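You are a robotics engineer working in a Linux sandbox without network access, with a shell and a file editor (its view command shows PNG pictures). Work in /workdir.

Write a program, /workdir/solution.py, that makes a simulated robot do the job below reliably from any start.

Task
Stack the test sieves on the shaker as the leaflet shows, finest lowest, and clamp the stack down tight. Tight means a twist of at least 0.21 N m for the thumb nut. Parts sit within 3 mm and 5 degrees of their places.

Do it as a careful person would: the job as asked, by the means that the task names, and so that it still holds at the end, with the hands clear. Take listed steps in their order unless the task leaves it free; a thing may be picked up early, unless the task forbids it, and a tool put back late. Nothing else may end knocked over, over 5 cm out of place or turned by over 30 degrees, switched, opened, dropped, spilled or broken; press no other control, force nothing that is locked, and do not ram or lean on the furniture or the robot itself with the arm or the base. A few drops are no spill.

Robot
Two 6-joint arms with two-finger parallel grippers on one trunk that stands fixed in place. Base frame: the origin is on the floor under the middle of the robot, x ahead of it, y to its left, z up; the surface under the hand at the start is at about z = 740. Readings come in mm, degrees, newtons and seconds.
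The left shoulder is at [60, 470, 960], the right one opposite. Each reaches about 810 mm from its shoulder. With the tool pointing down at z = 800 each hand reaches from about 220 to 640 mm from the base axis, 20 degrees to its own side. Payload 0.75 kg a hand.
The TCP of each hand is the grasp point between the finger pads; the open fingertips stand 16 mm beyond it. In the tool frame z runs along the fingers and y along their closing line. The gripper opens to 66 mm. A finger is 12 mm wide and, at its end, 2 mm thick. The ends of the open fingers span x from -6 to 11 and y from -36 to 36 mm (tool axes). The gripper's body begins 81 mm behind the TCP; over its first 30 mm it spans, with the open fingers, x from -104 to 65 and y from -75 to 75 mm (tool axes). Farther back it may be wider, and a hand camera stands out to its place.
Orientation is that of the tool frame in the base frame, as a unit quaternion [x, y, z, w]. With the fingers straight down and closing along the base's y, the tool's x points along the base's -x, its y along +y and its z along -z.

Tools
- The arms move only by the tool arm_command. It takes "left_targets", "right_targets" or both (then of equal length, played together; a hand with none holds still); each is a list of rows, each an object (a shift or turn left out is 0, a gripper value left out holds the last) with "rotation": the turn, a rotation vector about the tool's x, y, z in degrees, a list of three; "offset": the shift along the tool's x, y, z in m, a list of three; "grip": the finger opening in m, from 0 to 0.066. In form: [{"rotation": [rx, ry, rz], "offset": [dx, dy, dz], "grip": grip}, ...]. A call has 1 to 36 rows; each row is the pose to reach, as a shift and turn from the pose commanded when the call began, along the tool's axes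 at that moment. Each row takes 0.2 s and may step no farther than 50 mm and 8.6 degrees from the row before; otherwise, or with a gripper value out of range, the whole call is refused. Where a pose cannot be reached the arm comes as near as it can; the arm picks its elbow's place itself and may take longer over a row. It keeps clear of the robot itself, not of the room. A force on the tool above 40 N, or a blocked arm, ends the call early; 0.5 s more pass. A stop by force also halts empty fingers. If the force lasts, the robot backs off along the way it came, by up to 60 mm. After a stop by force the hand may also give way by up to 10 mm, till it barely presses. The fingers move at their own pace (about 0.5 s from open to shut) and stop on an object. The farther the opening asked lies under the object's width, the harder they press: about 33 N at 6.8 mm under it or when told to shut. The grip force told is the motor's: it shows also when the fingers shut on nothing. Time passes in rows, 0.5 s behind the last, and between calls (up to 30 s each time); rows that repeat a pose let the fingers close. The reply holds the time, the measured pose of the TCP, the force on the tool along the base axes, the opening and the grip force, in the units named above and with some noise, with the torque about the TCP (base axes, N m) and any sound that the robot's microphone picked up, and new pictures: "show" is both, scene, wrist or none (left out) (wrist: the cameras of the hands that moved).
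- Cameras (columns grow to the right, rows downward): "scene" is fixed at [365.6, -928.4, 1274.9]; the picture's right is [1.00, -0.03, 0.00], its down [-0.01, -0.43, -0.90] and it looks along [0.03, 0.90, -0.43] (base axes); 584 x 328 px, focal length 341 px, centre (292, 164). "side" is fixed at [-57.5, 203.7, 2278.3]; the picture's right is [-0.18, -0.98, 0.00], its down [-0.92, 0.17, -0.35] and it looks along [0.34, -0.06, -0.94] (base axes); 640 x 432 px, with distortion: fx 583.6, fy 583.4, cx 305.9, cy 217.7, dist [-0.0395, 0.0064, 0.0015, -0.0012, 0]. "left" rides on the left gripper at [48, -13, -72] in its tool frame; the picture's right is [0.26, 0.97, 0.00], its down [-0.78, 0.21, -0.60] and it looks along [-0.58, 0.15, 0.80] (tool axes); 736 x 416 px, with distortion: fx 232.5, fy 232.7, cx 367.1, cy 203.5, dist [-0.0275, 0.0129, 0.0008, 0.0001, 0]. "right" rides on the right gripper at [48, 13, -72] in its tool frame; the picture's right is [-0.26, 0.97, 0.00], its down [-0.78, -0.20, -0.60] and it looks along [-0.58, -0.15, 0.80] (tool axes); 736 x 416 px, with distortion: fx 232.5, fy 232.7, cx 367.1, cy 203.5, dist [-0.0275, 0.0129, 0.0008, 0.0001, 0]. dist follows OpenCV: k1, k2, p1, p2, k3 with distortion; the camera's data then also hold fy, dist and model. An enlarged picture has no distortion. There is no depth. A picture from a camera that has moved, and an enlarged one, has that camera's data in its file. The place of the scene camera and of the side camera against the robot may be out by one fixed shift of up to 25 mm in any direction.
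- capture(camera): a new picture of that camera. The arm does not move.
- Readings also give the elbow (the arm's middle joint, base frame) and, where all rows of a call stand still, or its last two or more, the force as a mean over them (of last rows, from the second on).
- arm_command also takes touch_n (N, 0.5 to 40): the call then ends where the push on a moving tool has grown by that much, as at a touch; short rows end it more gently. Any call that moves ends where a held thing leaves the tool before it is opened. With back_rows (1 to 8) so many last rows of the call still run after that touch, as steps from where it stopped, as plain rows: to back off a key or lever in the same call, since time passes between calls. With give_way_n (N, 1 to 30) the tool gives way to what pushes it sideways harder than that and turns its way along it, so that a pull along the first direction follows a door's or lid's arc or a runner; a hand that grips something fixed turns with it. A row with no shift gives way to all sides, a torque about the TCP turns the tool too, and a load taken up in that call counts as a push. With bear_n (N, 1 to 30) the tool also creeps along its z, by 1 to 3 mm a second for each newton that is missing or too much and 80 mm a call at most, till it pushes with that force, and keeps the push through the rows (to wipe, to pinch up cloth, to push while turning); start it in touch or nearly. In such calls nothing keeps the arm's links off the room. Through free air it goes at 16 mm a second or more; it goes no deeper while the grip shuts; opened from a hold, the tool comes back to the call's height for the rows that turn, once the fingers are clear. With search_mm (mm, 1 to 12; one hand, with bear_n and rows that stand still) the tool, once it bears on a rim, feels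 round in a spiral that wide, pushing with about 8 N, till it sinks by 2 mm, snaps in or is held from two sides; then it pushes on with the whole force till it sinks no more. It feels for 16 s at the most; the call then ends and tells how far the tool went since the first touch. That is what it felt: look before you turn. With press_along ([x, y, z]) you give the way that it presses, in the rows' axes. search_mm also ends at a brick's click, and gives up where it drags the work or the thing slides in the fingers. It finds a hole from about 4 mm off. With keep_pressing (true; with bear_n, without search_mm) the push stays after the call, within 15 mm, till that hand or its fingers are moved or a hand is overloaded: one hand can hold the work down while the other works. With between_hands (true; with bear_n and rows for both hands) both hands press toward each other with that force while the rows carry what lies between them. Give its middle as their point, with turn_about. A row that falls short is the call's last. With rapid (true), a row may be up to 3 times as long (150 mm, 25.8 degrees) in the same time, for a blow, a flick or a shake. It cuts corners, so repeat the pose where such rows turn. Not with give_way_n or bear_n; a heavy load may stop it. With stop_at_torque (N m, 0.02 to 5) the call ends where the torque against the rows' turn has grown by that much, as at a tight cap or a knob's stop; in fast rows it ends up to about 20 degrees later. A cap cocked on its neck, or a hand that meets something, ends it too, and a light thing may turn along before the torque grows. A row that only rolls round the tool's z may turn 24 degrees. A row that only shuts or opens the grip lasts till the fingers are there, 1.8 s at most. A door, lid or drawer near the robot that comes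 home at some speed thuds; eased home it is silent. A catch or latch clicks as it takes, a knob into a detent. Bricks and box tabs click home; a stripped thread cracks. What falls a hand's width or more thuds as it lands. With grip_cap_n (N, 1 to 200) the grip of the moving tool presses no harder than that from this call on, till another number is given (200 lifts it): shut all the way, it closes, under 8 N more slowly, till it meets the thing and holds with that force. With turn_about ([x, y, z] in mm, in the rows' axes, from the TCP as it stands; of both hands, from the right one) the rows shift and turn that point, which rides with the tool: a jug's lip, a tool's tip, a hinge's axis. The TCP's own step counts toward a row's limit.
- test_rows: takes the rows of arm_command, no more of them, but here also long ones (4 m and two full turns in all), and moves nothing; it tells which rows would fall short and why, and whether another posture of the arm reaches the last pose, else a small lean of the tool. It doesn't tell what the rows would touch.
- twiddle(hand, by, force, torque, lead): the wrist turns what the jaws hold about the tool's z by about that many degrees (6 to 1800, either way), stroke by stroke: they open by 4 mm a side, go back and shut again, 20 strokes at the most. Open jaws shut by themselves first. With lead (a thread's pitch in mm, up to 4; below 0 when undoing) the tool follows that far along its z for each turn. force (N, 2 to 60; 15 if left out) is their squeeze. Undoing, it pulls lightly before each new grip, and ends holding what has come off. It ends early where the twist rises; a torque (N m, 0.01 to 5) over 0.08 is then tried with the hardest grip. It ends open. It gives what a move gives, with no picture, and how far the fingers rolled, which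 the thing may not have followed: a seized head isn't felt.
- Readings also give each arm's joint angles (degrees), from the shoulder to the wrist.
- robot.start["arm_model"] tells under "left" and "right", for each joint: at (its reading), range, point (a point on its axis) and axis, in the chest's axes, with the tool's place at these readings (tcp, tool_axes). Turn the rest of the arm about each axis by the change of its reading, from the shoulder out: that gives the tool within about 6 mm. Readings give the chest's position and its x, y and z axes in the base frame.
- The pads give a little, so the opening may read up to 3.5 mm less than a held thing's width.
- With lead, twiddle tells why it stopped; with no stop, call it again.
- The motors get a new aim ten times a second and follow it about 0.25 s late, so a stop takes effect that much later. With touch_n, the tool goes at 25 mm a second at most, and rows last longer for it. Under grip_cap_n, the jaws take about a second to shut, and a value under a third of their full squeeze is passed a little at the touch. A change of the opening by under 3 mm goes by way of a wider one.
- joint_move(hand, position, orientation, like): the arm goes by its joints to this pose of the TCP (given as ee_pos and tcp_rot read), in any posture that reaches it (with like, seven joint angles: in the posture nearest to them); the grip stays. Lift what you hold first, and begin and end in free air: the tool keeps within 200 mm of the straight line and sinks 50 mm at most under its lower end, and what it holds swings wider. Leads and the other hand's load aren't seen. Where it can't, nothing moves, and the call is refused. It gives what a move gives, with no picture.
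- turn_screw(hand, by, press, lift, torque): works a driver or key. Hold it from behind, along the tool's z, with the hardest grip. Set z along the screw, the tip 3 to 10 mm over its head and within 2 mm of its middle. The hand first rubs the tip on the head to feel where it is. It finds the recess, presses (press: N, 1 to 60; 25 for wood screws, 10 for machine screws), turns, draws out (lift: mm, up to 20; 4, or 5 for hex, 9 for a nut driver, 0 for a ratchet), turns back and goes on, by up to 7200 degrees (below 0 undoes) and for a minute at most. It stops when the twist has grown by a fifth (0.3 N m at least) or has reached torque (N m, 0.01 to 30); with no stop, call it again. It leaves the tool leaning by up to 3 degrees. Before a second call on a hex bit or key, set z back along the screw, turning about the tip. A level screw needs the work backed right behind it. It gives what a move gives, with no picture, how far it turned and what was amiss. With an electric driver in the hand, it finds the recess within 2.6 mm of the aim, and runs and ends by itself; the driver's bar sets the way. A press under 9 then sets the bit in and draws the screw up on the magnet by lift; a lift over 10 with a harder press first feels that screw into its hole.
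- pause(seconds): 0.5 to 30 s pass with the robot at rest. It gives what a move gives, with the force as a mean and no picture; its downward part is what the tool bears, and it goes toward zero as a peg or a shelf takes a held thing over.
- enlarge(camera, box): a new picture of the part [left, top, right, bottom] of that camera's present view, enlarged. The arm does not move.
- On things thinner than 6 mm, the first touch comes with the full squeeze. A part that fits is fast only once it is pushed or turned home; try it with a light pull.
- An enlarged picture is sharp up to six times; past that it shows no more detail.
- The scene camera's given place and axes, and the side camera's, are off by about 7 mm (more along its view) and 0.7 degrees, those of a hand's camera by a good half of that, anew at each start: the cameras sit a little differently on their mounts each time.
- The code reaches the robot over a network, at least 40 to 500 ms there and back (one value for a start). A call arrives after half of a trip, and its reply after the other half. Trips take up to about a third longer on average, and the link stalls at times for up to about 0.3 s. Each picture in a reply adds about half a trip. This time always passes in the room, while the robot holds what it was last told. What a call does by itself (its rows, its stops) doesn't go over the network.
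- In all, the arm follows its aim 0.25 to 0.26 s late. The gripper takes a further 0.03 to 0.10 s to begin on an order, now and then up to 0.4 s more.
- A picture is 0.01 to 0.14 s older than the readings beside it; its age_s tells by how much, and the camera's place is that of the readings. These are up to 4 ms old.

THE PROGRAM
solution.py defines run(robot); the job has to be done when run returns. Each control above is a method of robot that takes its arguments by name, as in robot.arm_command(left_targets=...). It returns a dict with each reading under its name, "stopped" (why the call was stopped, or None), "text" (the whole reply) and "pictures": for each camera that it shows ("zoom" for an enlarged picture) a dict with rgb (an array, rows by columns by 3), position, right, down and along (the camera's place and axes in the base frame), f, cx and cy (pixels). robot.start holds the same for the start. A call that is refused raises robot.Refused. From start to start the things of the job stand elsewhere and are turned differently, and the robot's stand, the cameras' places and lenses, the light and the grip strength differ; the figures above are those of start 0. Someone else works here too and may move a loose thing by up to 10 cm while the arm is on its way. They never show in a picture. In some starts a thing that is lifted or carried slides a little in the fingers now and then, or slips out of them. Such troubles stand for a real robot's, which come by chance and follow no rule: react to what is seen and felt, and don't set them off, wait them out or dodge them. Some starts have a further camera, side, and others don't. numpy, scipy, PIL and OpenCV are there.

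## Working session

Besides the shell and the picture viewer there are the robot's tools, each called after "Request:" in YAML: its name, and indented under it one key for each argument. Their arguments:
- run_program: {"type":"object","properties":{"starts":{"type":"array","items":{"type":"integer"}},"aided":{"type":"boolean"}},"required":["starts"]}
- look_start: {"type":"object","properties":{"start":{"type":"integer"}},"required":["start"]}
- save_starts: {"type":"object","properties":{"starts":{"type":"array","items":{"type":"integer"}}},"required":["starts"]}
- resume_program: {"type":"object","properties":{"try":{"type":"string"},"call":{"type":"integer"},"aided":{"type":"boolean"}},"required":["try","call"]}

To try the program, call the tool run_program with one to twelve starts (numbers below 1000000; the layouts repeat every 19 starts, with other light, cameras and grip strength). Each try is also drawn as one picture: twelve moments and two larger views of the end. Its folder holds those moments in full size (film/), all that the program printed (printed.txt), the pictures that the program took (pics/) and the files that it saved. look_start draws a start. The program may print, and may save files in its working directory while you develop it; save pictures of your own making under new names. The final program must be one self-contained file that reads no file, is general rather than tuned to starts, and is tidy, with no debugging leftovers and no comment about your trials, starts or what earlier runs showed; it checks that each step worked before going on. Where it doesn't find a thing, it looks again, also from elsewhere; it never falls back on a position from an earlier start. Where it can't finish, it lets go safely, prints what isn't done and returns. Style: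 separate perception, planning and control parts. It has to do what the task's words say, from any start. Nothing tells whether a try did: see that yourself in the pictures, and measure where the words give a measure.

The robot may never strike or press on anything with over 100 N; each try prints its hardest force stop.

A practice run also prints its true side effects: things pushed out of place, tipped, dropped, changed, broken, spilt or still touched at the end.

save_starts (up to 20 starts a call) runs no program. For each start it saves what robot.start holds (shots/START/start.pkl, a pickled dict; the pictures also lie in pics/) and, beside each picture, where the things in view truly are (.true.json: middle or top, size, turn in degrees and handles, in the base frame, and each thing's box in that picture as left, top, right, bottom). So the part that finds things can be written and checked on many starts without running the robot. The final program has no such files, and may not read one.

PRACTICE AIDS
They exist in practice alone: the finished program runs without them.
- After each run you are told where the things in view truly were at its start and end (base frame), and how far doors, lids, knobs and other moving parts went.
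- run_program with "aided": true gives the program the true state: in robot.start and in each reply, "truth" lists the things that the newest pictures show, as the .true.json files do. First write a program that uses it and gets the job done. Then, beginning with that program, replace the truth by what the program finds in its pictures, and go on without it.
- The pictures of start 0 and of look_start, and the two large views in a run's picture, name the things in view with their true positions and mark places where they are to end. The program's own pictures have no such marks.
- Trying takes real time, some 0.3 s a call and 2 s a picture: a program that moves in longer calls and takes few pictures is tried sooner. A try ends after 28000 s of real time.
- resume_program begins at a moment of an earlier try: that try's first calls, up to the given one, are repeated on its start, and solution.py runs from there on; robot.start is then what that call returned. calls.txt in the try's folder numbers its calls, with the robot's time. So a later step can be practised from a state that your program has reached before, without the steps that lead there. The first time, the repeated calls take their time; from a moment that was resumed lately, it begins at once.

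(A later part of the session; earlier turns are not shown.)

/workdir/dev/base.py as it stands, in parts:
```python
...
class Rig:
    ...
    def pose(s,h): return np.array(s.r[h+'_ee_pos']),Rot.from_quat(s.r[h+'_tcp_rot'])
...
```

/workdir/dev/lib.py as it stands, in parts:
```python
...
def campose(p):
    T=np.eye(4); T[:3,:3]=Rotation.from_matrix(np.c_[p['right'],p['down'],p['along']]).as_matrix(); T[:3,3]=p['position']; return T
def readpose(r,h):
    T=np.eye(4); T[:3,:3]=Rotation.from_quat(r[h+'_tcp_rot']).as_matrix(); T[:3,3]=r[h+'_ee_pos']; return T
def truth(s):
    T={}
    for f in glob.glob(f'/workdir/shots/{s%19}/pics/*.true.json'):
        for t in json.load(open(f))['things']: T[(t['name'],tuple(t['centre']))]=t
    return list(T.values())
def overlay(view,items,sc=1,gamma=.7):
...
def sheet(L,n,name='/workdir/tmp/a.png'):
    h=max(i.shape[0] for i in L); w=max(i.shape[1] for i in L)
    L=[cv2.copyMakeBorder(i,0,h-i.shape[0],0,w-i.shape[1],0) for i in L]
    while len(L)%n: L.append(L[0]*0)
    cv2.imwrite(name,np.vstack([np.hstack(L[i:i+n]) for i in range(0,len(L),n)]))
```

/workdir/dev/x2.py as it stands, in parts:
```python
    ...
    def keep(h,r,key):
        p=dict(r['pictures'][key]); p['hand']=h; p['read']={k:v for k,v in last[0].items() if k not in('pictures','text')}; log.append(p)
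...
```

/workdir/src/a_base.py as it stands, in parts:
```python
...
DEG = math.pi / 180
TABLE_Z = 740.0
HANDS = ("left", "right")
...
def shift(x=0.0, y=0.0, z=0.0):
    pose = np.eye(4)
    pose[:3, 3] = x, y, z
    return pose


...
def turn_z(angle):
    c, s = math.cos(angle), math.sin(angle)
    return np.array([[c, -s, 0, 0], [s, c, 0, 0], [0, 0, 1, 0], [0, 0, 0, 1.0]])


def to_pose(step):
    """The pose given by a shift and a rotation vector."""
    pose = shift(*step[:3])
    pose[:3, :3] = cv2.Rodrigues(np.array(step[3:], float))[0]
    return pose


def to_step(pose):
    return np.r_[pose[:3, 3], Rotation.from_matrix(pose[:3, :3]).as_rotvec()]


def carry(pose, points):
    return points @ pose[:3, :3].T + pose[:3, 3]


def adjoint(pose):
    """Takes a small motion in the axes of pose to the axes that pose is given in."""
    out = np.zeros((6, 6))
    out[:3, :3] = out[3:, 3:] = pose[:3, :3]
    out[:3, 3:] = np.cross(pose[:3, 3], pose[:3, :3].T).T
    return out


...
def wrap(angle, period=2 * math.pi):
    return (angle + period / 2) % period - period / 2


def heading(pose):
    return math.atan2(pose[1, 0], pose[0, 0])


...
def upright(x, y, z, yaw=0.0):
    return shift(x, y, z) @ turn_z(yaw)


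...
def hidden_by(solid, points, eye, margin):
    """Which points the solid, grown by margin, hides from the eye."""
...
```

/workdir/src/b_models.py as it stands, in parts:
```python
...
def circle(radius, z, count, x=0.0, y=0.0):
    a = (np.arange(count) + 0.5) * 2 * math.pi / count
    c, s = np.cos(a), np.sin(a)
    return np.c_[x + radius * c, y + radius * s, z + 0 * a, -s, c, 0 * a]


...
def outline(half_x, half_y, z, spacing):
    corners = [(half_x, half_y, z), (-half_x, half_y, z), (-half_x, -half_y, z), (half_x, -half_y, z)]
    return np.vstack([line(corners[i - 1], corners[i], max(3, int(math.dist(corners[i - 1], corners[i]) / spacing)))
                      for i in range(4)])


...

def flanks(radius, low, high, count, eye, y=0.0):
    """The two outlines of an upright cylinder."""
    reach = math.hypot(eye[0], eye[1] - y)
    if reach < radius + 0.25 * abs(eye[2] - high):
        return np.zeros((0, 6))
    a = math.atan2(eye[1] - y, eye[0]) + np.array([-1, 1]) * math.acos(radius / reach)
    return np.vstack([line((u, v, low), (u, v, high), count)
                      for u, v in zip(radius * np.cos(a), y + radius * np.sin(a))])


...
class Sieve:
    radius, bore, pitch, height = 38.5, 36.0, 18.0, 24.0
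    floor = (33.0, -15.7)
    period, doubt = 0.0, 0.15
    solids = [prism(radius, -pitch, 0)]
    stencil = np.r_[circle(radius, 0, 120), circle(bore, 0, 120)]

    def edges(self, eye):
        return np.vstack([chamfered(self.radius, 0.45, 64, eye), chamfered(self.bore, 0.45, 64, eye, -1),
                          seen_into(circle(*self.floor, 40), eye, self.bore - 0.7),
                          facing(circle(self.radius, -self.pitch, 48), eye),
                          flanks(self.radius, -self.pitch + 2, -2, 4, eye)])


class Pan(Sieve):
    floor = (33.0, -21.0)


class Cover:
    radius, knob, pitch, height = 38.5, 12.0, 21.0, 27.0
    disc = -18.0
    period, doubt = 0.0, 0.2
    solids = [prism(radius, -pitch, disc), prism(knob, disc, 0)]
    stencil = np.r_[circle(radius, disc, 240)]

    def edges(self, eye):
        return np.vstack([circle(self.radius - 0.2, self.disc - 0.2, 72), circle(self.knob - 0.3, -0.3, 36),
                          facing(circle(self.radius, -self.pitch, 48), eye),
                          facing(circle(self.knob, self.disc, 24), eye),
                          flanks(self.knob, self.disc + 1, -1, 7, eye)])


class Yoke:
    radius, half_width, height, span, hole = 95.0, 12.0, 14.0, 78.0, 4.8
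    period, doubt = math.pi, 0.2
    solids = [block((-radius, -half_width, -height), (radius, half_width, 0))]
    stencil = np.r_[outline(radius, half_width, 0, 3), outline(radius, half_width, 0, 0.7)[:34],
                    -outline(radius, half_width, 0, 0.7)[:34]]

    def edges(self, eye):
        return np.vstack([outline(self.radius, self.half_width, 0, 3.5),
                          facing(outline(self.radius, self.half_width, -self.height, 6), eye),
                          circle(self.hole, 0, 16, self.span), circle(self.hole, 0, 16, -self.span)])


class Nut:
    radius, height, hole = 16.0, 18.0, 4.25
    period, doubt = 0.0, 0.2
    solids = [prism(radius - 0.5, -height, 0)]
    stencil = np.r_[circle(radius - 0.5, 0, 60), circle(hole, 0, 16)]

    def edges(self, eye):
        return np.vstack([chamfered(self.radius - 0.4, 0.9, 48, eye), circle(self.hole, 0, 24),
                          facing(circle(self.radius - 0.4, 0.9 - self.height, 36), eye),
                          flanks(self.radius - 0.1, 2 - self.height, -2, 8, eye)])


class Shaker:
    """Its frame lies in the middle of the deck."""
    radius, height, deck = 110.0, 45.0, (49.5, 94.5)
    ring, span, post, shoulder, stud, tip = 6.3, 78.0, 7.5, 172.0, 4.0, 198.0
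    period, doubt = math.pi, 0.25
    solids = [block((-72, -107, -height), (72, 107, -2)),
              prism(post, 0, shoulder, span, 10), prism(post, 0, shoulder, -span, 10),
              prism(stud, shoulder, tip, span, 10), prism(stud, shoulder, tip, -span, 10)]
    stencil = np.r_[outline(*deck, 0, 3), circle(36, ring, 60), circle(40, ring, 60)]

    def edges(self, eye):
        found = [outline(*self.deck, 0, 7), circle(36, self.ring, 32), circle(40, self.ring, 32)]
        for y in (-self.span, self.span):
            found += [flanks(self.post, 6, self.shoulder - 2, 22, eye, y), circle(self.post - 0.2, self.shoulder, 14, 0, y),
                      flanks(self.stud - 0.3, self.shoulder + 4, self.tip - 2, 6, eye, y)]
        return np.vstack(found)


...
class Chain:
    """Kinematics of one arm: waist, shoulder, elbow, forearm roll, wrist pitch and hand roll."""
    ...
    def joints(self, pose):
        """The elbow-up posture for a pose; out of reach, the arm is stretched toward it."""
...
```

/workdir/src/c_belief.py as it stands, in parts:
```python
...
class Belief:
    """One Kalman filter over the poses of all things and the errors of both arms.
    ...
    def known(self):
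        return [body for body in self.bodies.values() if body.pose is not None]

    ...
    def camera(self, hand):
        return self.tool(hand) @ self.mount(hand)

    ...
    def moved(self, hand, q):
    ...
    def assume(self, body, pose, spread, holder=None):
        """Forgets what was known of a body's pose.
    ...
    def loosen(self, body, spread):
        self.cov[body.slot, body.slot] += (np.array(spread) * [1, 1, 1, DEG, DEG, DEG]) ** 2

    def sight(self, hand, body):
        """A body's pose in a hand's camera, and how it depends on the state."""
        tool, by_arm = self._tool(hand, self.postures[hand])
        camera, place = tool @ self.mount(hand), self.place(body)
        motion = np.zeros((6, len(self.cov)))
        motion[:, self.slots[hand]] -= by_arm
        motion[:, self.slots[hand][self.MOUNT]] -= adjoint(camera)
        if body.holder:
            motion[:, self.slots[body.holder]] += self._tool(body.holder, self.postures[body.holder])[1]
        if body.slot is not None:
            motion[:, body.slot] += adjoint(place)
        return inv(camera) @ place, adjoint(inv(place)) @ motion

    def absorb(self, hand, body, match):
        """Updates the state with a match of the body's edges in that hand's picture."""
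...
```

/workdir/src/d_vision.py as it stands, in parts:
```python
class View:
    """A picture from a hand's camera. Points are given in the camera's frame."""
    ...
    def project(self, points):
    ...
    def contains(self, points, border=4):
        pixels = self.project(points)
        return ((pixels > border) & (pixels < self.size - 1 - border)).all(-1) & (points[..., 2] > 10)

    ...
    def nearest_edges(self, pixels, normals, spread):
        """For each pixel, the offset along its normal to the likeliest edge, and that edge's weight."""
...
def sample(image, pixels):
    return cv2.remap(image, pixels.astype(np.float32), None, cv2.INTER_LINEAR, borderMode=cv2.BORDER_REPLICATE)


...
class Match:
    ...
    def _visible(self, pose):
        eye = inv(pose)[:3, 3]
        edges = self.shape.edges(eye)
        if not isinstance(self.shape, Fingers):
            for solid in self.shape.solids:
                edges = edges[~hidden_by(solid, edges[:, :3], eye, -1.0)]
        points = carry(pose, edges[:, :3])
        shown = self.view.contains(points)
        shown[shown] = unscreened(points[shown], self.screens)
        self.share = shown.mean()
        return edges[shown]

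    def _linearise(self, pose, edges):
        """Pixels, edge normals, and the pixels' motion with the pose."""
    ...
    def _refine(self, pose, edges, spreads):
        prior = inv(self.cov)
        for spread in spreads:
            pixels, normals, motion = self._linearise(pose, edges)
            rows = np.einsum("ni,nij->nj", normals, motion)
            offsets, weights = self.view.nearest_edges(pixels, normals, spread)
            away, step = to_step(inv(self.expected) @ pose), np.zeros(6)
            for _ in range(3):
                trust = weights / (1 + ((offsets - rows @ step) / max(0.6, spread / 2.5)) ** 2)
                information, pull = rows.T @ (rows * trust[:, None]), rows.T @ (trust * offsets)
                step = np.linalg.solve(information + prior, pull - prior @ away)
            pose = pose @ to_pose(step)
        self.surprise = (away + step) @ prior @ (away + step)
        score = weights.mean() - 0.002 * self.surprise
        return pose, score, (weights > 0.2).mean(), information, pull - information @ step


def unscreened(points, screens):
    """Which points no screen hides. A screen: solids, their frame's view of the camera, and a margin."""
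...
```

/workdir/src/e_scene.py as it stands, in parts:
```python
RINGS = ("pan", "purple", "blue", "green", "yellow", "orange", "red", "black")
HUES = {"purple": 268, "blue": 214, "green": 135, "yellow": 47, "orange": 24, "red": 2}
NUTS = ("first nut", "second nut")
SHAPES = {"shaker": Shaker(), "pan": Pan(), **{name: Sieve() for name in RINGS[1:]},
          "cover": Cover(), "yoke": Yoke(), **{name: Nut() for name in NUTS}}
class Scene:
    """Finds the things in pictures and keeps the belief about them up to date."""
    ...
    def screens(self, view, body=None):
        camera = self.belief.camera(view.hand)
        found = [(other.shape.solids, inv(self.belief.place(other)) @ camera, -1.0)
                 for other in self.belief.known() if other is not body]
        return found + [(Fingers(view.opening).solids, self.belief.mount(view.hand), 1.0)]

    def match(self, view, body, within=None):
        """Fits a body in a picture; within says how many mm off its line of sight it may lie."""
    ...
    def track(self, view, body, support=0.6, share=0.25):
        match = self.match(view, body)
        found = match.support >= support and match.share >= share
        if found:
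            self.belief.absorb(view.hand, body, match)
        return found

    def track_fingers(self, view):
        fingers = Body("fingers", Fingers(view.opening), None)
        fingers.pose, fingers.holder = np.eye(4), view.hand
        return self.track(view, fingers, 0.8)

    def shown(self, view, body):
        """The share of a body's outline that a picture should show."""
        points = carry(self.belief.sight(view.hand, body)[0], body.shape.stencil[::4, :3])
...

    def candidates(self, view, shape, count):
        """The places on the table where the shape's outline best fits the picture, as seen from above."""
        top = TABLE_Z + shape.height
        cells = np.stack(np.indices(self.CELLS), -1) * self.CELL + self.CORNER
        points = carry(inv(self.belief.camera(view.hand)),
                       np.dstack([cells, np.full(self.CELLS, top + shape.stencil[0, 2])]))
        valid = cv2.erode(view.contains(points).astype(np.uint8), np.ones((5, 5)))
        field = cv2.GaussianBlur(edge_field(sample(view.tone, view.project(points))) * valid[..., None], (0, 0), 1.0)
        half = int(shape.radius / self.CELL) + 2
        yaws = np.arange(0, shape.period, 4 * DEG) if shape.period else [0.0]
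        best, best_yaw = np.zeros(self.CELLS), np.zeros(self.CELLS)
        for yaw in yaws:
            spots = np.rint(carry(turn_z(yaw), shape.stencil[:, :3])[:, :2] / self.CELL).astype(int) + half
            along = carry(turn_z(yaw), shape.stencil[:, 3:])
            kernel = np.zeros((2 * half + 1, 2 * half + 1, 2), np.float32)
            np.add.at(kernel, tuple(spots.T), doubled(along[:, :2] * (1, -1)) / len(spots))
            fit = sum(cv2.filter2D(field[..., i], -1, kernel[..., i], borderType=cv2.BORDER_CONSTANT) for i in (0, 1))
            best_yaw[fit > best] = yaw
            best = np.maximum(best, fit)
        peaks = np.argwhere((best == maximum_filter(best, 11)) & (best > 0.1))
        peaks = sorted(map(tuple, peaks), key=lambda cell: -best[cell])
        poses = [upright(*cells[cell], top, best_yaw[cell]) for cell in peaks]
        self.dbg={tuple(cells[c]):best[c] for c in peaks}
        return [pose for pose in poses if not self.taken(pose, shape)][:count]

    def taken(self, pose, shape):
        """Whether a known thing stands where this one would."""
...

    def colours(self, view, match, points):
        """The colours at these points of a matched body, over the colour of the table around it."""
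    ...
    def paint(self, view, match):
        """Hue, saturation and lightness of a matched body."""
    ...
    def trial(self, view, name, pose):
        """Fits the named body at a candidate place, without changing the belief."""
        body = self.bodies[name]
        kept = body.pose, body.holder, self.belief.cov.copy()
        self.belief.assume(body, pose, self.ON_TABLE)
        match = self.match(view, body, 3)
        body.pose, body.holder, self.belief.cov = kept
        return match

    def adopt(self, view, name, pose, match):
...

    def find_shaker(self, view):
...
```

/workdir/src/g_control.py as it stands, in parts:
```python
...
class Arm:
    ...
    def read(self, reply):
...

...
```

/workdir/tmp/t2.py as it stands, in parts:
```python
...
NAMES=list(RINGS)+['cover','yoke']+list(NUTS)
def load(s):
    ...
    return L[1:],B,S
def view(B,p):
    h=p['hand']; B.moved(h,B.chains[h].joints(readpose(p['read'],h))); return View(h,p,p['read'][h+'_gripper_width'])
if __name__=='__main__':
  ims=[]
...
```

View /workdir/tmp/a.png

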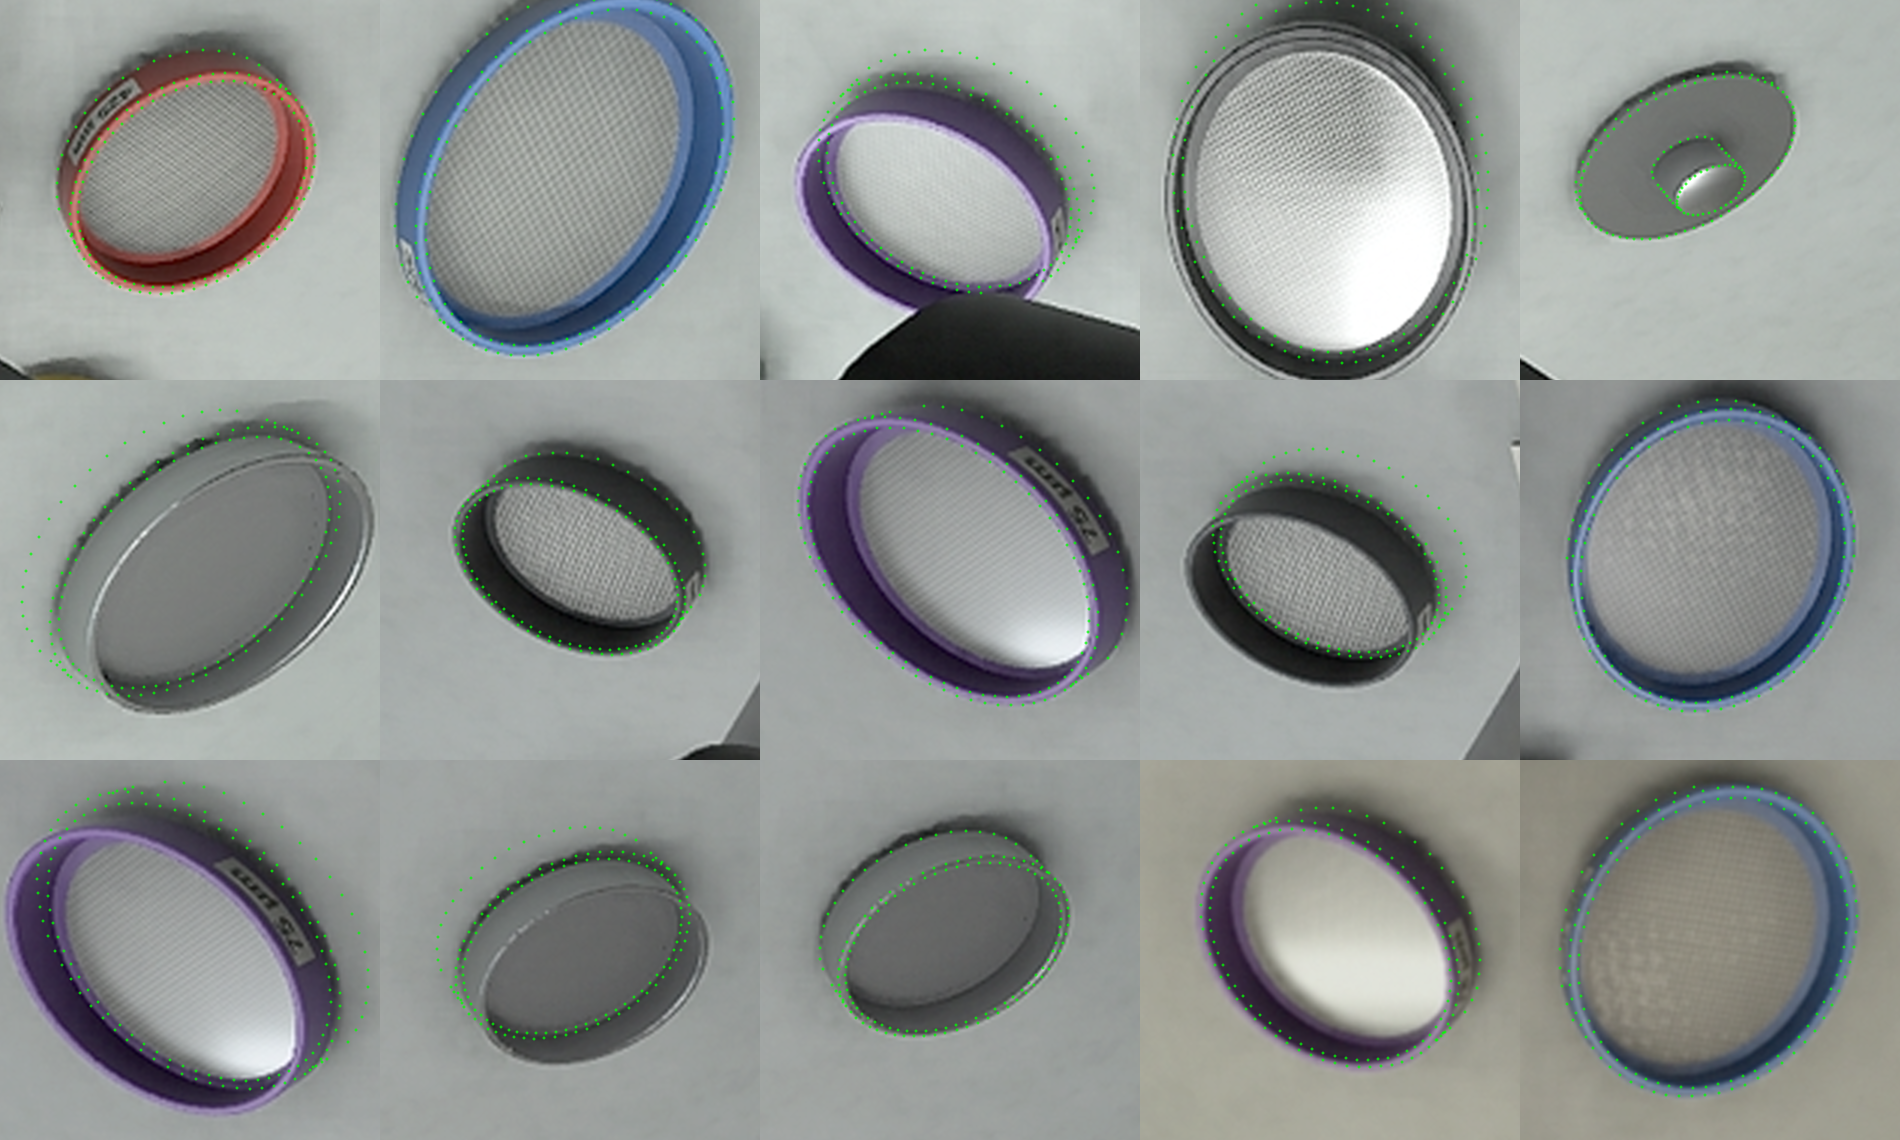

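```bash
cd /workdir; cat > tmp/t6.py <<'E'
import sys; sys.path.insert(0,'tmp')
from t2 import *
s=0; st=pickle.load(open('shots/0/start.pkl','rb')); L=pickle.load(open('runs/004_start0/log.pkl','rb'))
L5=pickle.load(open('runs/005_start0/log.pkl','rb'))
ch={h:Chain(st['arm_model'][h],st['chest position']) for h in HANDS}
B=Belief(ch,{h:inv(readpose(st,h))@campose(st['pictures'][h]) for h in HANDS},SHAPES); S=Scene(B)
for h in HANDS: B.moved(h,ch[h].joints(readpose(st,h))); S.track_fingers(View(h,st['pictures'][h],st[h+'_gripper_width']))
B.assume(B.bodies['shaker'],upright(490,90,785),(2,2,2,.05,.05,.3))
for n,t in zip(list(RINGS)+['cover','yoke']+list(NUTS),truth(0)):
    b=B.bodies[n]; b.pose=upright(*t['centre'][:2],t['foot_top_z'][1],t['yaw']*DEG); B.loosen(b,(.3,.3,.05,.05,.05,.3))
def hv(p):
    h=min(HANDS,key=lambda h:norm(np.array(p['read'][h+'_ee_pos'])-p['position'])); p['hand']=h; return view(B,p)
for p in L5[::2]:
    v=hv(p)
    for b in sorted(B.known(),key=lambda b:b.name!='shaker'):
        if S.shown(v,b)>.7: S.track(v,b,.75)
print(B.bodies['shaker'].pose[:3,3],heading(B.bodies['shaker'].pose)/DEG)
M=[]
for i,p in enumerate(L):
    v=hv(p)
    for b in B.known():
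        if S.shown(v,b)>.4:
            m=S.match(v,b); d=norm(m.pose[:3,3])/v.focal[0]
            if m.support>.6:
                B.absorb(v.hand,b,m)
                if d<.55: M.append((i,b.name,m)); print(i,b.name,'%.2f mm/px sc %.2f sup %.2f'%(d,m.score,m.support),end=' | ')
pickle.dump(M,open('tmp/M.pkl','wb'))
sheet([overlay(m.view,[(carry(m.pose,m._visible(m.pose)[:,:3]),(0,255,0))]) for i,n,m in M if n in('pan','cover','yoke')+NUTS][:9],3)
E
python tmp/t6.py
```

```text
[490.98  90.3  785.75] 0.02609353880427473
1 orange 0.21 mm/px sc 0.73 sup 0.98 | 2 second nut 0.18 mm/px sc 0.36 sup 0.62 | 3 yoke 0.46 mm/px sc 0.82 sup 1.00 | 5 purple 0.18 mm/px sc 0.76 sup 0.99 | 7 purple 0.19 mm/px sc 0.80 sup 1.00 | 9 orange 0.18 mm/px sc 0.77 sup 0.99 | 10 second nut 0.54 mm/px sc 0.73 sup 0.96 | 16 shaker 0.23 mm/px sc 0.75 sup 0.95 | 16 first nut 0.34 mm/px sc 0.69 sup 0.93 | 19 shaker 0.30 mm/px sc 0.79 sup 0.96 | 23 shaker 0.31 mm/px sc 0.83 sup 0.96 | 27 pan 0.19 mm/px sc 0.63 sup 0.85 | 29 cover 0.20 mm/px sc 0.50 sup 0.78 | 
```

View /workdir/tmp/a.png

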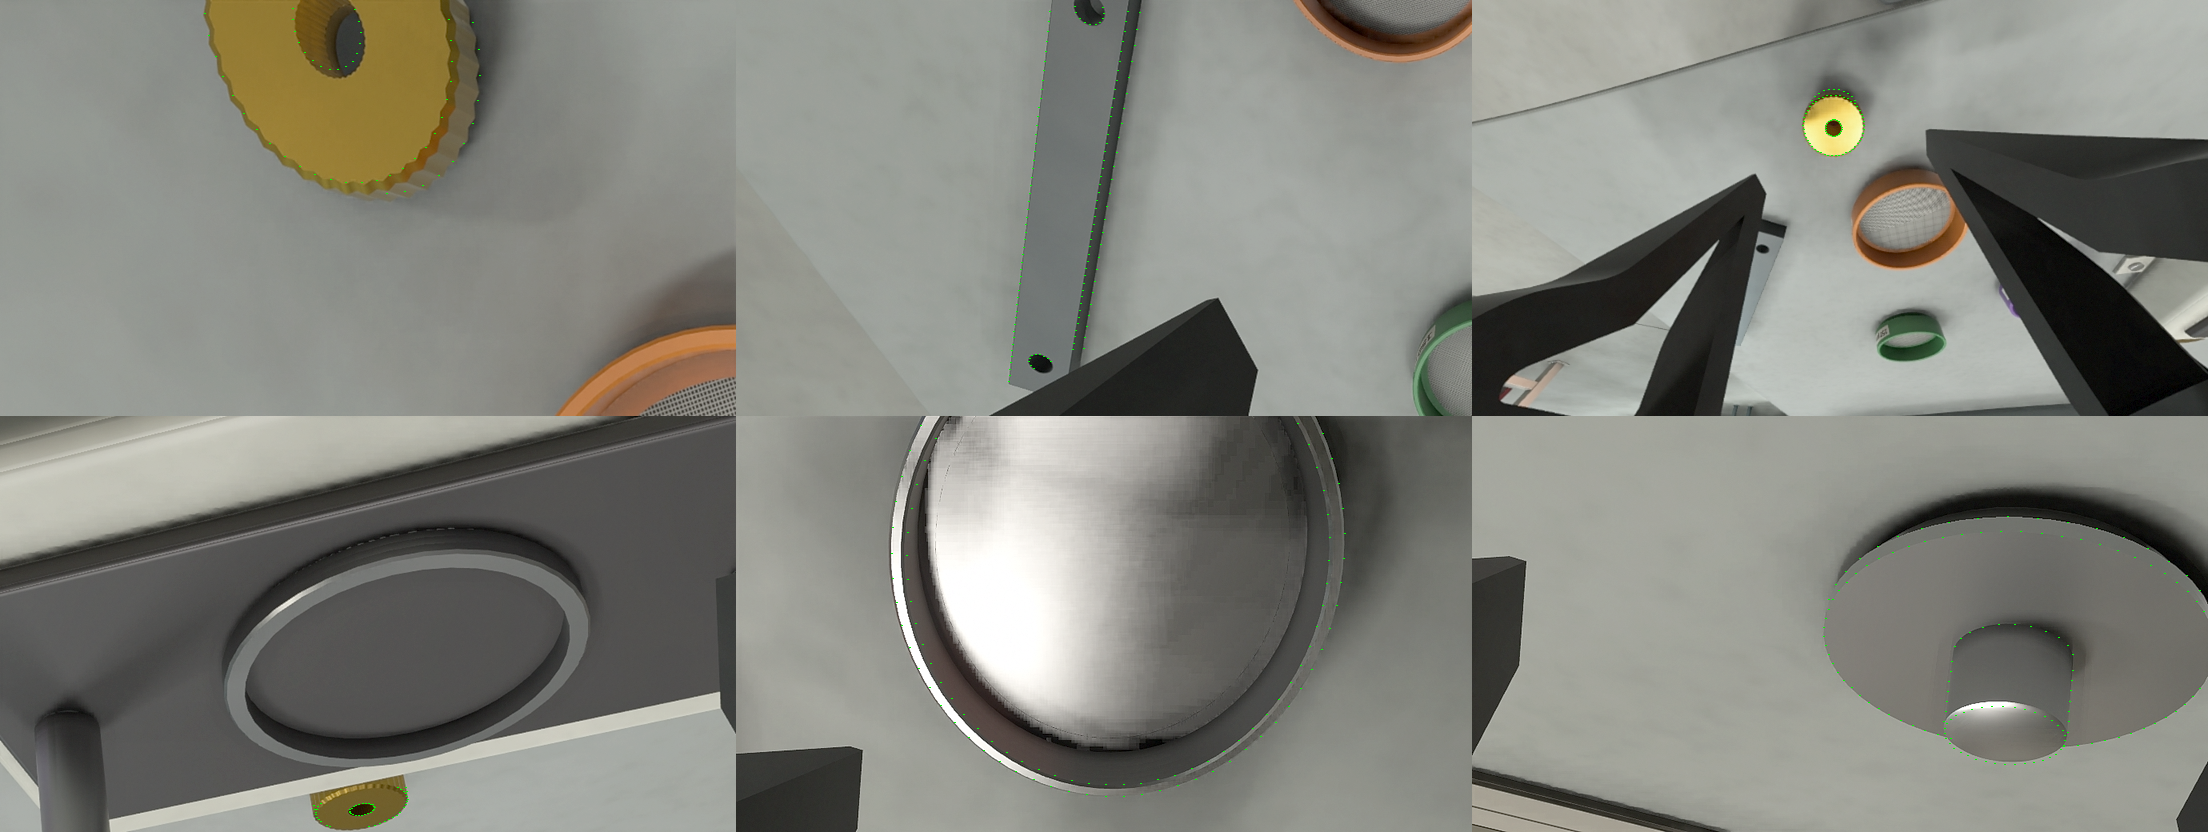

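```bash
cd /workdir; python - <<'E'
s=open('/workdir/src/d_vision.py').read()
s=s.replace('''        eye = inv(pose)[:3, 3]
        edges = self.shape.edges(eye)
        if not isinstance(self.shape, Fingers):
            for solid in self.shape.solids:
                edges = edges[~hidden_by(solid, edges[:, :3], eye, -1.0)]
''','''        edges = self.shape.edges(inv(pose)[:3, 3])
''')
open('/workdir/src/d_vision.py','w').write(s)
s=open('/workdir/src/b_models.py').read()
s=s.replace('''def flanks(''','''def not_behind(solids, edge, eye):
    for solid in solids:
        edge = edge[~hidden_by(solid, edge[:, :3], eye, -0.5)]
    return edge


def flanks(''')
s=s.replace('''        return np.vstack([circle(self.radius - 0.2, self.disc - 0.2, 72), circle(self.knob - 0.3, -0.3, 36),
''','''        return np.vstack([not_behind(self.solids[1:], circle(self.radius, self.disc, 72), eye), circle(self.knob, self.top, 36),
''').replace("    disc = -18.0\n","    disc, top = -18.0, 0.0\n")
s=s.replace('''        found = [outline(*self.deck, 0, 7), circle(36, self.ring, 32), circle(40, self.ring, 32)]
''','''        flat = np.r_[outline(*self.deck, 0, 7), circle(self.ri, self.ring, 32), circle(self.ro, self.ring, 32)]
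        found = [not_behind(self.solids[1:], flat, eye)]
''').replace("    ring, span,","    ri, ro = 36.0, 40.0\n    ring, span,").replace("floor = (33.0, -21.0)","floor = (36.0, -16.0)")
open('/workdir/src/b_models.py','w').write(s)
E
python tmp/t6.py; cat > tmp/dims.py <<'E'
import sys; sys.path.insert(0,'dev')
from lib import *
def fitdims(Ms,shape,names,spreads=(5,4,3,2,1.5,1.2),tight=1):
    def get(n): return getattr(shape,n[0])[n[1]] if isinstance(n,tuple) else getattr(shape,n)
    def put(n,x):
        if isinstance(n,tuple): v=list(getattr(shape,n[0])); v[n[1]]=x; setattr(shape,n[0],tuple(v))
        else: setattr(shape,n,x)
    k=len(names)
    for sp in spreads:
        H=np.eye(k)*.05; g=np.zeros(k); keep=[]
        for m in Ms:
            m.shape=shape; eye=inv(m.pose)[:3,3]; E=shape.edges(eye); P=carry(m.pose,E[:,:3]); ok=m.view.contains(P)&unscreened(P,m.screens)
            px,n,mo=m._linearise(m.pose,E); A=np.einsum('ni,nij->nj',n,mo); D=[]
            for nm in names:
                x=get(nm); put(nm,x+1e-5); E2=shape.edges(eye); put(nm,x)
                D.append(((m.view.project(carry(m.pose,E2[:,:3]))-px)*n).sum(1)/1e-5 if len(E2)==len(E) else 0*px[:,0])
            D=np.array(D).T; o,w=m.view.nearest_edges(px,n,sp); w=w*ok/(1+(o/sp)**2)
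            Hp=A.T@(A*w[:,None])+tight*inv(m.cov); gp=A.T@(w*o)-tight*inv(m.cov)@to_step(inv(m.expected)@m.pose); C=A.T@(D*w[:,None])
            H+=D.T@(D*w[:,None])-C.T@inv(Hp)@C; g+=D.T@(w*o)-C.T@inv(Hp)@gp; keep.append((Hp,gp,C,w[ok].mean()))
        d=np.linalg.solve(H,g)
        for nm,x in zip(names,d): put(nm,get(nm)+x)
        for m,(Hp,gp,C,_) in zip(Ms,keep): m.pose=m.pose@to_pose(inv(Hp)@(gp-C@d))
    print(type(shape).__name__,len(Ms),'score %.2f'%np.mean([x[3] for x in keep]),{str(n):(round(float(get(n)),2),round(float(e),2)) for n,e in zip(names,np.sqrt(np.diag(inv(H))))})
if __name__=='__main__':
    M=pickle.load(open('tmp/M.pkl','rb')); sel=lambda *n:[m for i,k,m in M if k in n]
    fitdims(sel('orange','purple'),Sieve(),['bore','pitch',('floor',0),('floor',1)])
    fitdims(sel('pan'),Pan(),['bore',('floor',0),('floor',1)])
    fitdims(sel('cover'),Cover(),['knob','top','disc','pitch'])
    fitdims(sel('yoke'),Yoke(),['hole','span','half_width','height'])
    fitdims(sel(*NUTS),Nut(),['hole','radius','height'])
    fitdims(sel('shaker'),Shaker(),['ri','ro','ring',('deck',0),('deck',1),'post','span'])
E
echo; python tmp/dims.py
```

```text
[490.03  90.12 785.5 ] 0.047100115152680894
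1 orange 0.21 mm/px sc 0.64 sup 0.94 | 3 yoke 0.46 mm/px sc 0.83 sup 1.00 | 5 purple 0.18 mm/px sc 0.69 sup 0.97 | 7 purple 0.19 mm/px sc 0.74 sup 0.95 | 9 orange 0.18 mm/px sc 0.66 sup 0.94 | 10 second nut 0.54 mm/px sc 0.73 sup 0.98 | 16 shaker 0.23 mm/px sc 0.78 sup 0.97 | 16 first nut 0.34 mm/px sc 0.75 sup 0.95 | 19 shaker 0.30 mm/px sc 0.78 sup 0.97 | 23 shaker 0.31 mm/px sc 0.84 sup 0.96 | 27 pan 0.19 mm/px sc 0.62 sup 0.88 | 29 cover 0.20 mm/px sc 0.45 sup 0.75 | 
Sieve 4 score 0.74 {'bore': (35.99, 0.02), 'pitch': (17.99, 0.06), "('floor', 0)": (32.77, 0.03), "('floor', 1)": (-16.05, 0.07)}
Pan 1 score 0.45 {'bore': (36.33, 0.06), "('floor', 0)": (35.75, 0.13), "('floor', 1)": (-14.99, 0.43)}
Cover 1 score 0.58 {'knob': (11.98, 0.05), 'top': (-0.37, 0.26), 'disc': (-17.28, 0.27), 'pitch': (20.28, 0.27)}
Yoke 1 score 0.86 {'hole': (4.9, 0.14), 'span': (78.0, 0.24), 'half_width': (11.84, 0.04), 'height': (14.3, 0.35)}
Nut 2 score 0.68 {'hole': (4.17, 0.08), 'radius': (15.75, 0.09), 'height': (18.91, 1.69)}
Shaker 3 score 0.84 {'ri': (35.96, 0.04), 'ro': (39.97, 0.04), 'ring': (6.53, 0.05), "('deck', 0)": (49.5, 0.06), "('deck', 1)": (94.68, 0.08), 'post': (7.46, 0.06), 'span': (78.25, 0.07)}
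```

```bash
cd /workdir; python - <<'E'
s=open('/workdir/src/b_models.py').read()
s=s.replace("floor = (33.0, -15.7)","floor = (32.8, -16.0)").replace("floor = (36.0, -16.0)","floor = (35.9, -15.2)").replace("= 6.3, 78.0","= 6.5, 78.0").replace("110.0, 45.0, (49.5, 94.5)","110.0, 45.5, (49.5, 94.6)").replace("78.0, 4.8","78.0, 4.9").replace("16.0, 18.0, 4.25","16.0, 18.0, 4.2")
open('/workdir/src/b_models.py','w').write(s)
s=open('/workdir/src/e_scene.py').read()
s=s.replace("        self.dbg={tuple(cells[c]):best[c] for c in peaks}\n","")
s=s.replace("peaks = np.argwhere((best == maximum_filter(best, 11)) & (best > 0.1))","peaks = np.argwhere((best == maximum_filter(best, 15)) & (best > 0.3))")
s=s.replace("match = self.match(view, body, 3)","match = self.match(view, body, 9 if isinstance(body.shape, (Sieve, Cover, Nut)) else 4)")
s=s.rstrip()+'''

    def ring_name(self, view, match):
        hue, saturation, lightness = self.paint(view, match)
        if saturation > 0.28:
            return min(HUES, key=lambda name: abs(wrap(hue - HUES[name], 360)))
        return "black" if lightness < 0.29 else "pan"

    def identify(self, view, kind, pose):
        """The name, pose and match of what lies at a candidate place, if it is one of the parts."""
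        poses = {name: upright(*pose[:2, 3], TABLE_Z + SHAPES[name].height, heading(pose)) for name in SHAPES}
        match = self.trial(view, kind, poses[kind])
        if match.share < 0.55:
            return None
        name = kind
        if kind == "black" and match.score > 0.3:
            name = self.ring_name(view, match)
            if name not in HUES:
                rivals = {name: match if name == "black" else self.trial(view, name, poses[name]),
                          "cover": self.trial(view, "cover", poses["cover"])}
                name = max(rivals, key=lambda rival: rivals[rival].score)
                match = rivals[name]
        elif kind in NUTS:
            hue, saturation, lightness = self.paint(view, match)
            if not (25 < hue < 70 and saturation > 0.15 or lightness > 1.1 and match.score > 0.7):
                return None
            name = next((nut for nut in NUTS if self.bodies[nut].pose is None), None)
        least = 0.48 if name in RINGS or name == "cover" else 0.6
        return (name, poses[name], match) if name and match.score > least else None

    def sweep(self, view):
        """Checks the parts that a picture should show on the table, and looks in it for the missing ones."""
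        shaker = self.bodies["shaker"]
        if shaker.pose is None:
            if not self.find_shaker(view):
                return
        elif self.shown(view, shaker) > 0.3:
            self.track(view, shaker, 0.8, 0.2)
        eye = self.belief.camera(view.hand)[:2, 3]
        for body in sorted(self.belief.known(), key=lambda body: norm(body.pose[:2, 3] - eye)):
            if body is not shaker and not body.placed and not body.holder and self.shown(view, body) > 0.8:
                if not self.track(view, body, 0.65):
                    body.pose = None
        for kind, names in (("black", RINGS + ("cover",)), (NUTS[0], NUTS), ("yoke", ("yoke",))):
            if any(self.bodies[name].pose is None for name in names):
                for pose in self.candidates(view, SHAPES[kind], len(names) + 3):
                    found = not self.taken(pose, SHAPES[kind]) and self.identify(view, kind, pose)
                    if found and self.bodies[found[0]].pose is None:
                        self.adopt(view, *found)

    def read_label(self, view, body):
        """Turns a sieve's frame so that its x runs through the two labels."""
        pose = self.belief.sight(view.hand, body)[0]
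        wall = circle(body.shape.radius, -9, 360)
        sight = inv(pose)[:3, 3] - wall[:, :3]
        points = carry(pose, wall[:, :3])
        seen = (sight[:, :2] * wall[:, :2]).sum(1) > 0.12 * body.shape.radius * norm(sight, axis=1)
        seen &= view.contains(points) & unscreened(points, self.screens(view, body))
        if seen.sum() < 90:
            return
        rows = np.stack([carry(pose @ shift(z=z), wall[seen, :3]) for z in np.linspace(-3.5, 3.5, 8)])
        white = np.log(sample(view.rgb, view.project(rows)).min(2).max(0) + 5.0)
        angles, yaws = np.arctan2(wall[seen, 1], wall[seen, 0]), np.arange(180) * DEG
        masks = (abs(wrap(angles - yaws[:, None], math.pi)) < body.shape.label).astype(float)
        masks -= masks.mean(1, keepdims=True)
        white -= white.mean()
        fits = masks @ white / (norm(masks, axis=1) * norm(white) + 1e-9)
        self.dbg = fits.max(), white.std()
        if fits.max() > 0.7 and white.std() > 0.08:
            self.belief.respin(body, yaws[fits.argmax()])
            body.label_known = True


'''
open('/workdir/src/e_scene.py','w').write(s)
s=open('/workdir/src/c_belief.py').read()
s=s.replace('''    def sight(''','''    def respin(self, body, angle):
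        """Turns the frame of a round body about its axis."""
        body.pose = body.pose @ turn_z(angle)
        change = adjoint(turn_z(-angle))
        self.cov[body.slot] = change @ self.cov[body.slot]
        self.cov[:, body.slot] = self.cov[:, body.slot] @ change.T

    def sight(''')
open('/workdir/src/c_belief.py','w').write(s)
s=open('/workdir/src/b_models.py').read()
s=s.replace("    floor = (32.8, -16.0)\n","    floor, label = (32.8, -16.0), 22 * DEG\n")
open('/workdir/src/b_models.py','w').write(s)
E
cat > tmp/t4.py <<'E'
import sys; sys.path.insert(0,'tmp')
from t2 import *
def compare(B,T):
    got=[(B.bodies[n],t) for n,t in zip(NAMES[:10],T) if B.bodies[n].pose is not None]
    a=np.array([b.pose[:2,3] for b,t in got]); b=np.array([t['centre'][:2] for b,t in got])
    M=cv2.estimateAffinePartial2D(a,b,method=cv2.LMEDS)[0]; TP=np.array([t['centre'][:2] for t in T]); out=[]
    for i,n in enumerate(NAMES):
        b=B.bodies[n]
        if b.pose is None: out.append('MISS '+n); continue
        d=norm(TP-(M[:,:2]@b.pose[:2,3]+M[:,2]),axis=1); e=d[i] if i<10 else d[10:].min(); out.append('%.1f'%e if e<6 else 'BAD %s %.0f'%(n,e))
    return ' '.join(out),math.atan2(M[1,0],M[0,0])
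if __name__=='__main__':
  for s in map(int,sys.argv[1:]):
    L,B,S=load(s); T=list(json.load(open(f'tmp/truth{s%19}.json'))); t=time.time(); lab=[]
    for i in (2,1,4,3,7,6):
        v=view(B,L[i]); S.sweep(v)
        for n,tr in zip(RINGS[1:],T[1:]):
            b=B.bodies[n]
            if b.pose is not None and S.shown(v,b)>.8:
                b.label_known=False; S.dbg=None; S.read_label(v,b)
                if S.dbg: lab.append('%d(%.2f,%.2f)'%(wrap(heading(b.pose)/DEG-tr['yaw']-90,180),*S.dbg) if b.label_known else '-(%.2f,%.2f)'%S.dbg)
    print(s,'%.0fs'%(time.time()-t),*compare(B,T)); print('    ',*lab)
E
python - <<'E'
import re,json,glob,sys
sys.path.insert(0,'/workdir/dev')
# truth per layout in the simulator's own order
for s in range(19):
    best=[]; 
    F=[json.load(open(f))['things'] for f in glob.glob(f'/workdir/shots/{s}/pics/*.true.json')]
    best=max(F,key=len); print(s,len(best),end='; ')
    json.dump(best,open(f'/workdir/tmp/truth{s}.json','w'))
E
export OMP_NUM_THREADS=1; time (python tmp/t4.py 19 20 21 22 23 > tmp/o1 & python tmp/t4.py 24 25 26 27 28 > tmp/o2; wait); cat tmp/o1 tmp/o2
```

```text
0 12; 1 12; 2 12; 3 12; 4 12; 5 12; 6 12; 7 12; 8 12; 9 12; 10 12; 11 12; 12 12; 13 12; 14 12; 15 12; 16 12; 17 12; 18 12; 19 10s 0.3 0.7 0.2 1.2 0.2 0.5 0.3 0.9 0.1 0.5 0.6 1.0 0.009854308203352084
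     0(0.91,0.36) -2(0.80,0.29) 0(0.97,0.34) 0(0.83,0.36) 0(0.77,0.37) 1(0.73,0.31) 1(0.87,0.35) 1(0.88,0.34)
20 9s 0.6 0.3 0.5 0.7 0.7 0.6 0.4 1.5 0.2 0.7 0.5 0.4 -0.011377755132655099
     -1(0.92,0.41) -(0.55,0.19) 1(0.89,0.52) -6(0.71,0.41) -(0.63,0.30) -(0.56,0.21) -2(0.89,0.35) -2(0.80,0.22)
21 10s 0.9 0.3 0.2 0.7 0.9 0.6 0.8 0.6 0.8 0.6 0.7 0.4 0.007134428799458257
     -3(0.86,0.23) 70(0.80,0.13) -2(0.77,0.34) 45(0.74,0.25) -(0.53,0.21) 0(0.75,0.28) -42(0.77,0.19) 0(0.90,0.62)
22 11s 0.4 0.4 0.6 0.8 0.4 0.4 0.6 0.7 BAD cover 378 0.9 0.9 0.6 -0.005708470755245335
     -3(0.83,0.42) -(0.60,0.32) -3(0.90,0.51) -(0.63,0.26) 0(0.84,0.41) -(0.68,0.35) 1(0.79,0.38) -1(0.91,0.23) -(0.57,0.17)
23 9s 0.5 0.4 0.4 0.2 0.3 0.5 0.3 0.9 0.2 0.4 1.1 0.5 -0.0005678014956917329
     0(0.81,0.46) -36(0.83,0.16) -(0.69,0.39) 0(0.74,0.23) -(0.62,0.25) -(0.64,0.39) -(0.64,0.36) 0(0.76,0.36) -(0.69,0.26) 0(0.82,0.27)
24 6s 0.2 0.3 0.4 1.1 0.1 0.3 0.7 1.1 0.6 0.7 0.4 0.3 0.01030210036457939
     -1(0.95,0.52) -1(0.98,0.44) 21(0.71,0.31) -(0.67,0.21) -(0.47,0.22) -1(0.84,0.51) -74(0.70,0.18)
25 11s 0.7 0.7 0.4 0.5 0.4 0.7 0.5 1.3 1.0 0.9 1.1 2.1 -0.0020385162091438517
     3(0.96,0.38) -1(0.96,0.42) 1(0.90,0.39) -(0.65,0.28) -(0.60,0.32) -31(0.82,0.17)
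26 11s 0.7 0.2 0.3 1.9 0.7 2.5 0.3 1.5 0.7 0.3 1.1 1.3 -0.0073134433388094364
     -(0.68,0.26) 81(0.80,0.16) 0(0.74,0.21) -(0.60,0.29) -2(0.87,0.40) 1(0.73,0.39)
27 11s 0.5 0.7 0.5 0.2 0.3 0.3 0.3 0.1 0.3 0.3 0.4 0.4 -0.003846135736658469
     -43(0.81,0.19) -(0.54,0.27) -(0.59,0.29) -(0.62,0.32) -48(0.87,0.15) 0(0.76,0.28) -(0.62,0.21)
28 10s 0.2 0.1 0.4 4.8 0.5 1.0 0.4 MISS black BAD cover 669 0.9 0.2 0.2 -0.004490654577771256
     -1(0.88,0.34) 10(0.72,0.44) -6(0.82,0.35) -(0.52,0.22) -(0.64,0.35) -(0.60,0.22) 0(0.89,0.46)
real	0m51.523s
user	1m38.747s
sys	0m1.603s
```

```bash
cd /workdir; python - <<'E'
s=open('/workdir/src/e_scene.py').read()
s=s.replace('''            if name not in HUES:
                rivals = {name: match if name == "black" else self.trial(view, name, poses[name]),
                          "cover": self.trial(view, "cover", poses["cover"])}
''','''            if name == "pan":
                rivals = {rival: self.trial(view, rival, poses[rival]) for rival in ("pan", "cover")}
''')
s=s.replace('''        white = np.log(sample(view.rgb, view.project(rows)).min(2).max(0) + 5.0)
''','''        colours = np.log(sample(view.rgb, view.project(rows)) + 5.0)
        white = (colours.min(2) - (0.8 * colours.max(2) if body.name in HUES else 0)).max(0)
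''')
open('/workdir/src/e_scene.py','w').write(s)
E
cat > tmp/t7.py <<'E'
import sys; sys.path.insert(0,'tmp')
from t4 import *
ims=[]
ad=Scene.adopt
def adopt(S,v,name,pose,m):
    if name in('pan','cover','black'):
        print(name,pose[:2,3],'%.2f %.2f %.2f'%(m.score,m.support,m.share),np.array(S.paint(v,m)))
        im=overlay(v,[(carry(m.pose,m._visible(m.pose)[:,:3]),(0,255,0))],2); u=(v.project(m.pose[:3,3])*2).astype(int); ims.append(cv2.getRectSubPix(im,(280,280),(float(u[0]),float(u[1]))))
    ad(S,v,name,pose,m)
Scene.adopt=adopt
for s in map(int,sys.argv[1:]):
    L,B,S=load(s); T=list(json.load(open(f'tmp/truth{s%19}.json')))
    for i in (2,1,4,3,7,6): S.sweep(view(B,L[i]))
    print(s,*compare(B,T))
sheet(ims,5)
E
export OMP_NUM_THREADS=1; python tmp/t7.py 22 28 26
```

```text
black [ 528. -172.] 0.57 0.80 1.00 [101.44   0.02   0.18]
pan [514. 352.] 0.60 0.86 0.69 [287.72   0.02   0.47]
cover [732. 232.] 0.51 0.83 0.61 [50.55  0.07  0.46]
22 0.4 0.4 0.3 0.6 0.5 0.9 0.7 0.5 BAD cover 378 3.3 4.1 0.5 -0.001502900904079005
black [592. -96.] 0.60 0.86 0.59 [44.07  0.12  0.24]
pan [488. 416.] 0.58 0.87 1.00 [19.57  0.05  0.44]
cover [528. 558.] 0.71 0.96 1.00 [329.55   0.03   0.91]
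28 0.3 0.5 0.9 3.3 0.2 2.0 0.2 1.4 1.1 0.5 0.8 0.8 -0.00026882853185025533
pan [546. 400.] 0.57 0.89 0.85 [252.63   0.03   0.41]
black [598. -64.] 0.56 0.80 0.76 [193.71   0.02   0.27]
cover [504. 514.] 0.57 0.89 0.89 [3.25 0.04 0.43]
26 0.7 0.2 0.4 1.8 0.7 2.4 0.3 1.4 0.7 0.3 1.1 1.3 -0.0061128254336680204
```

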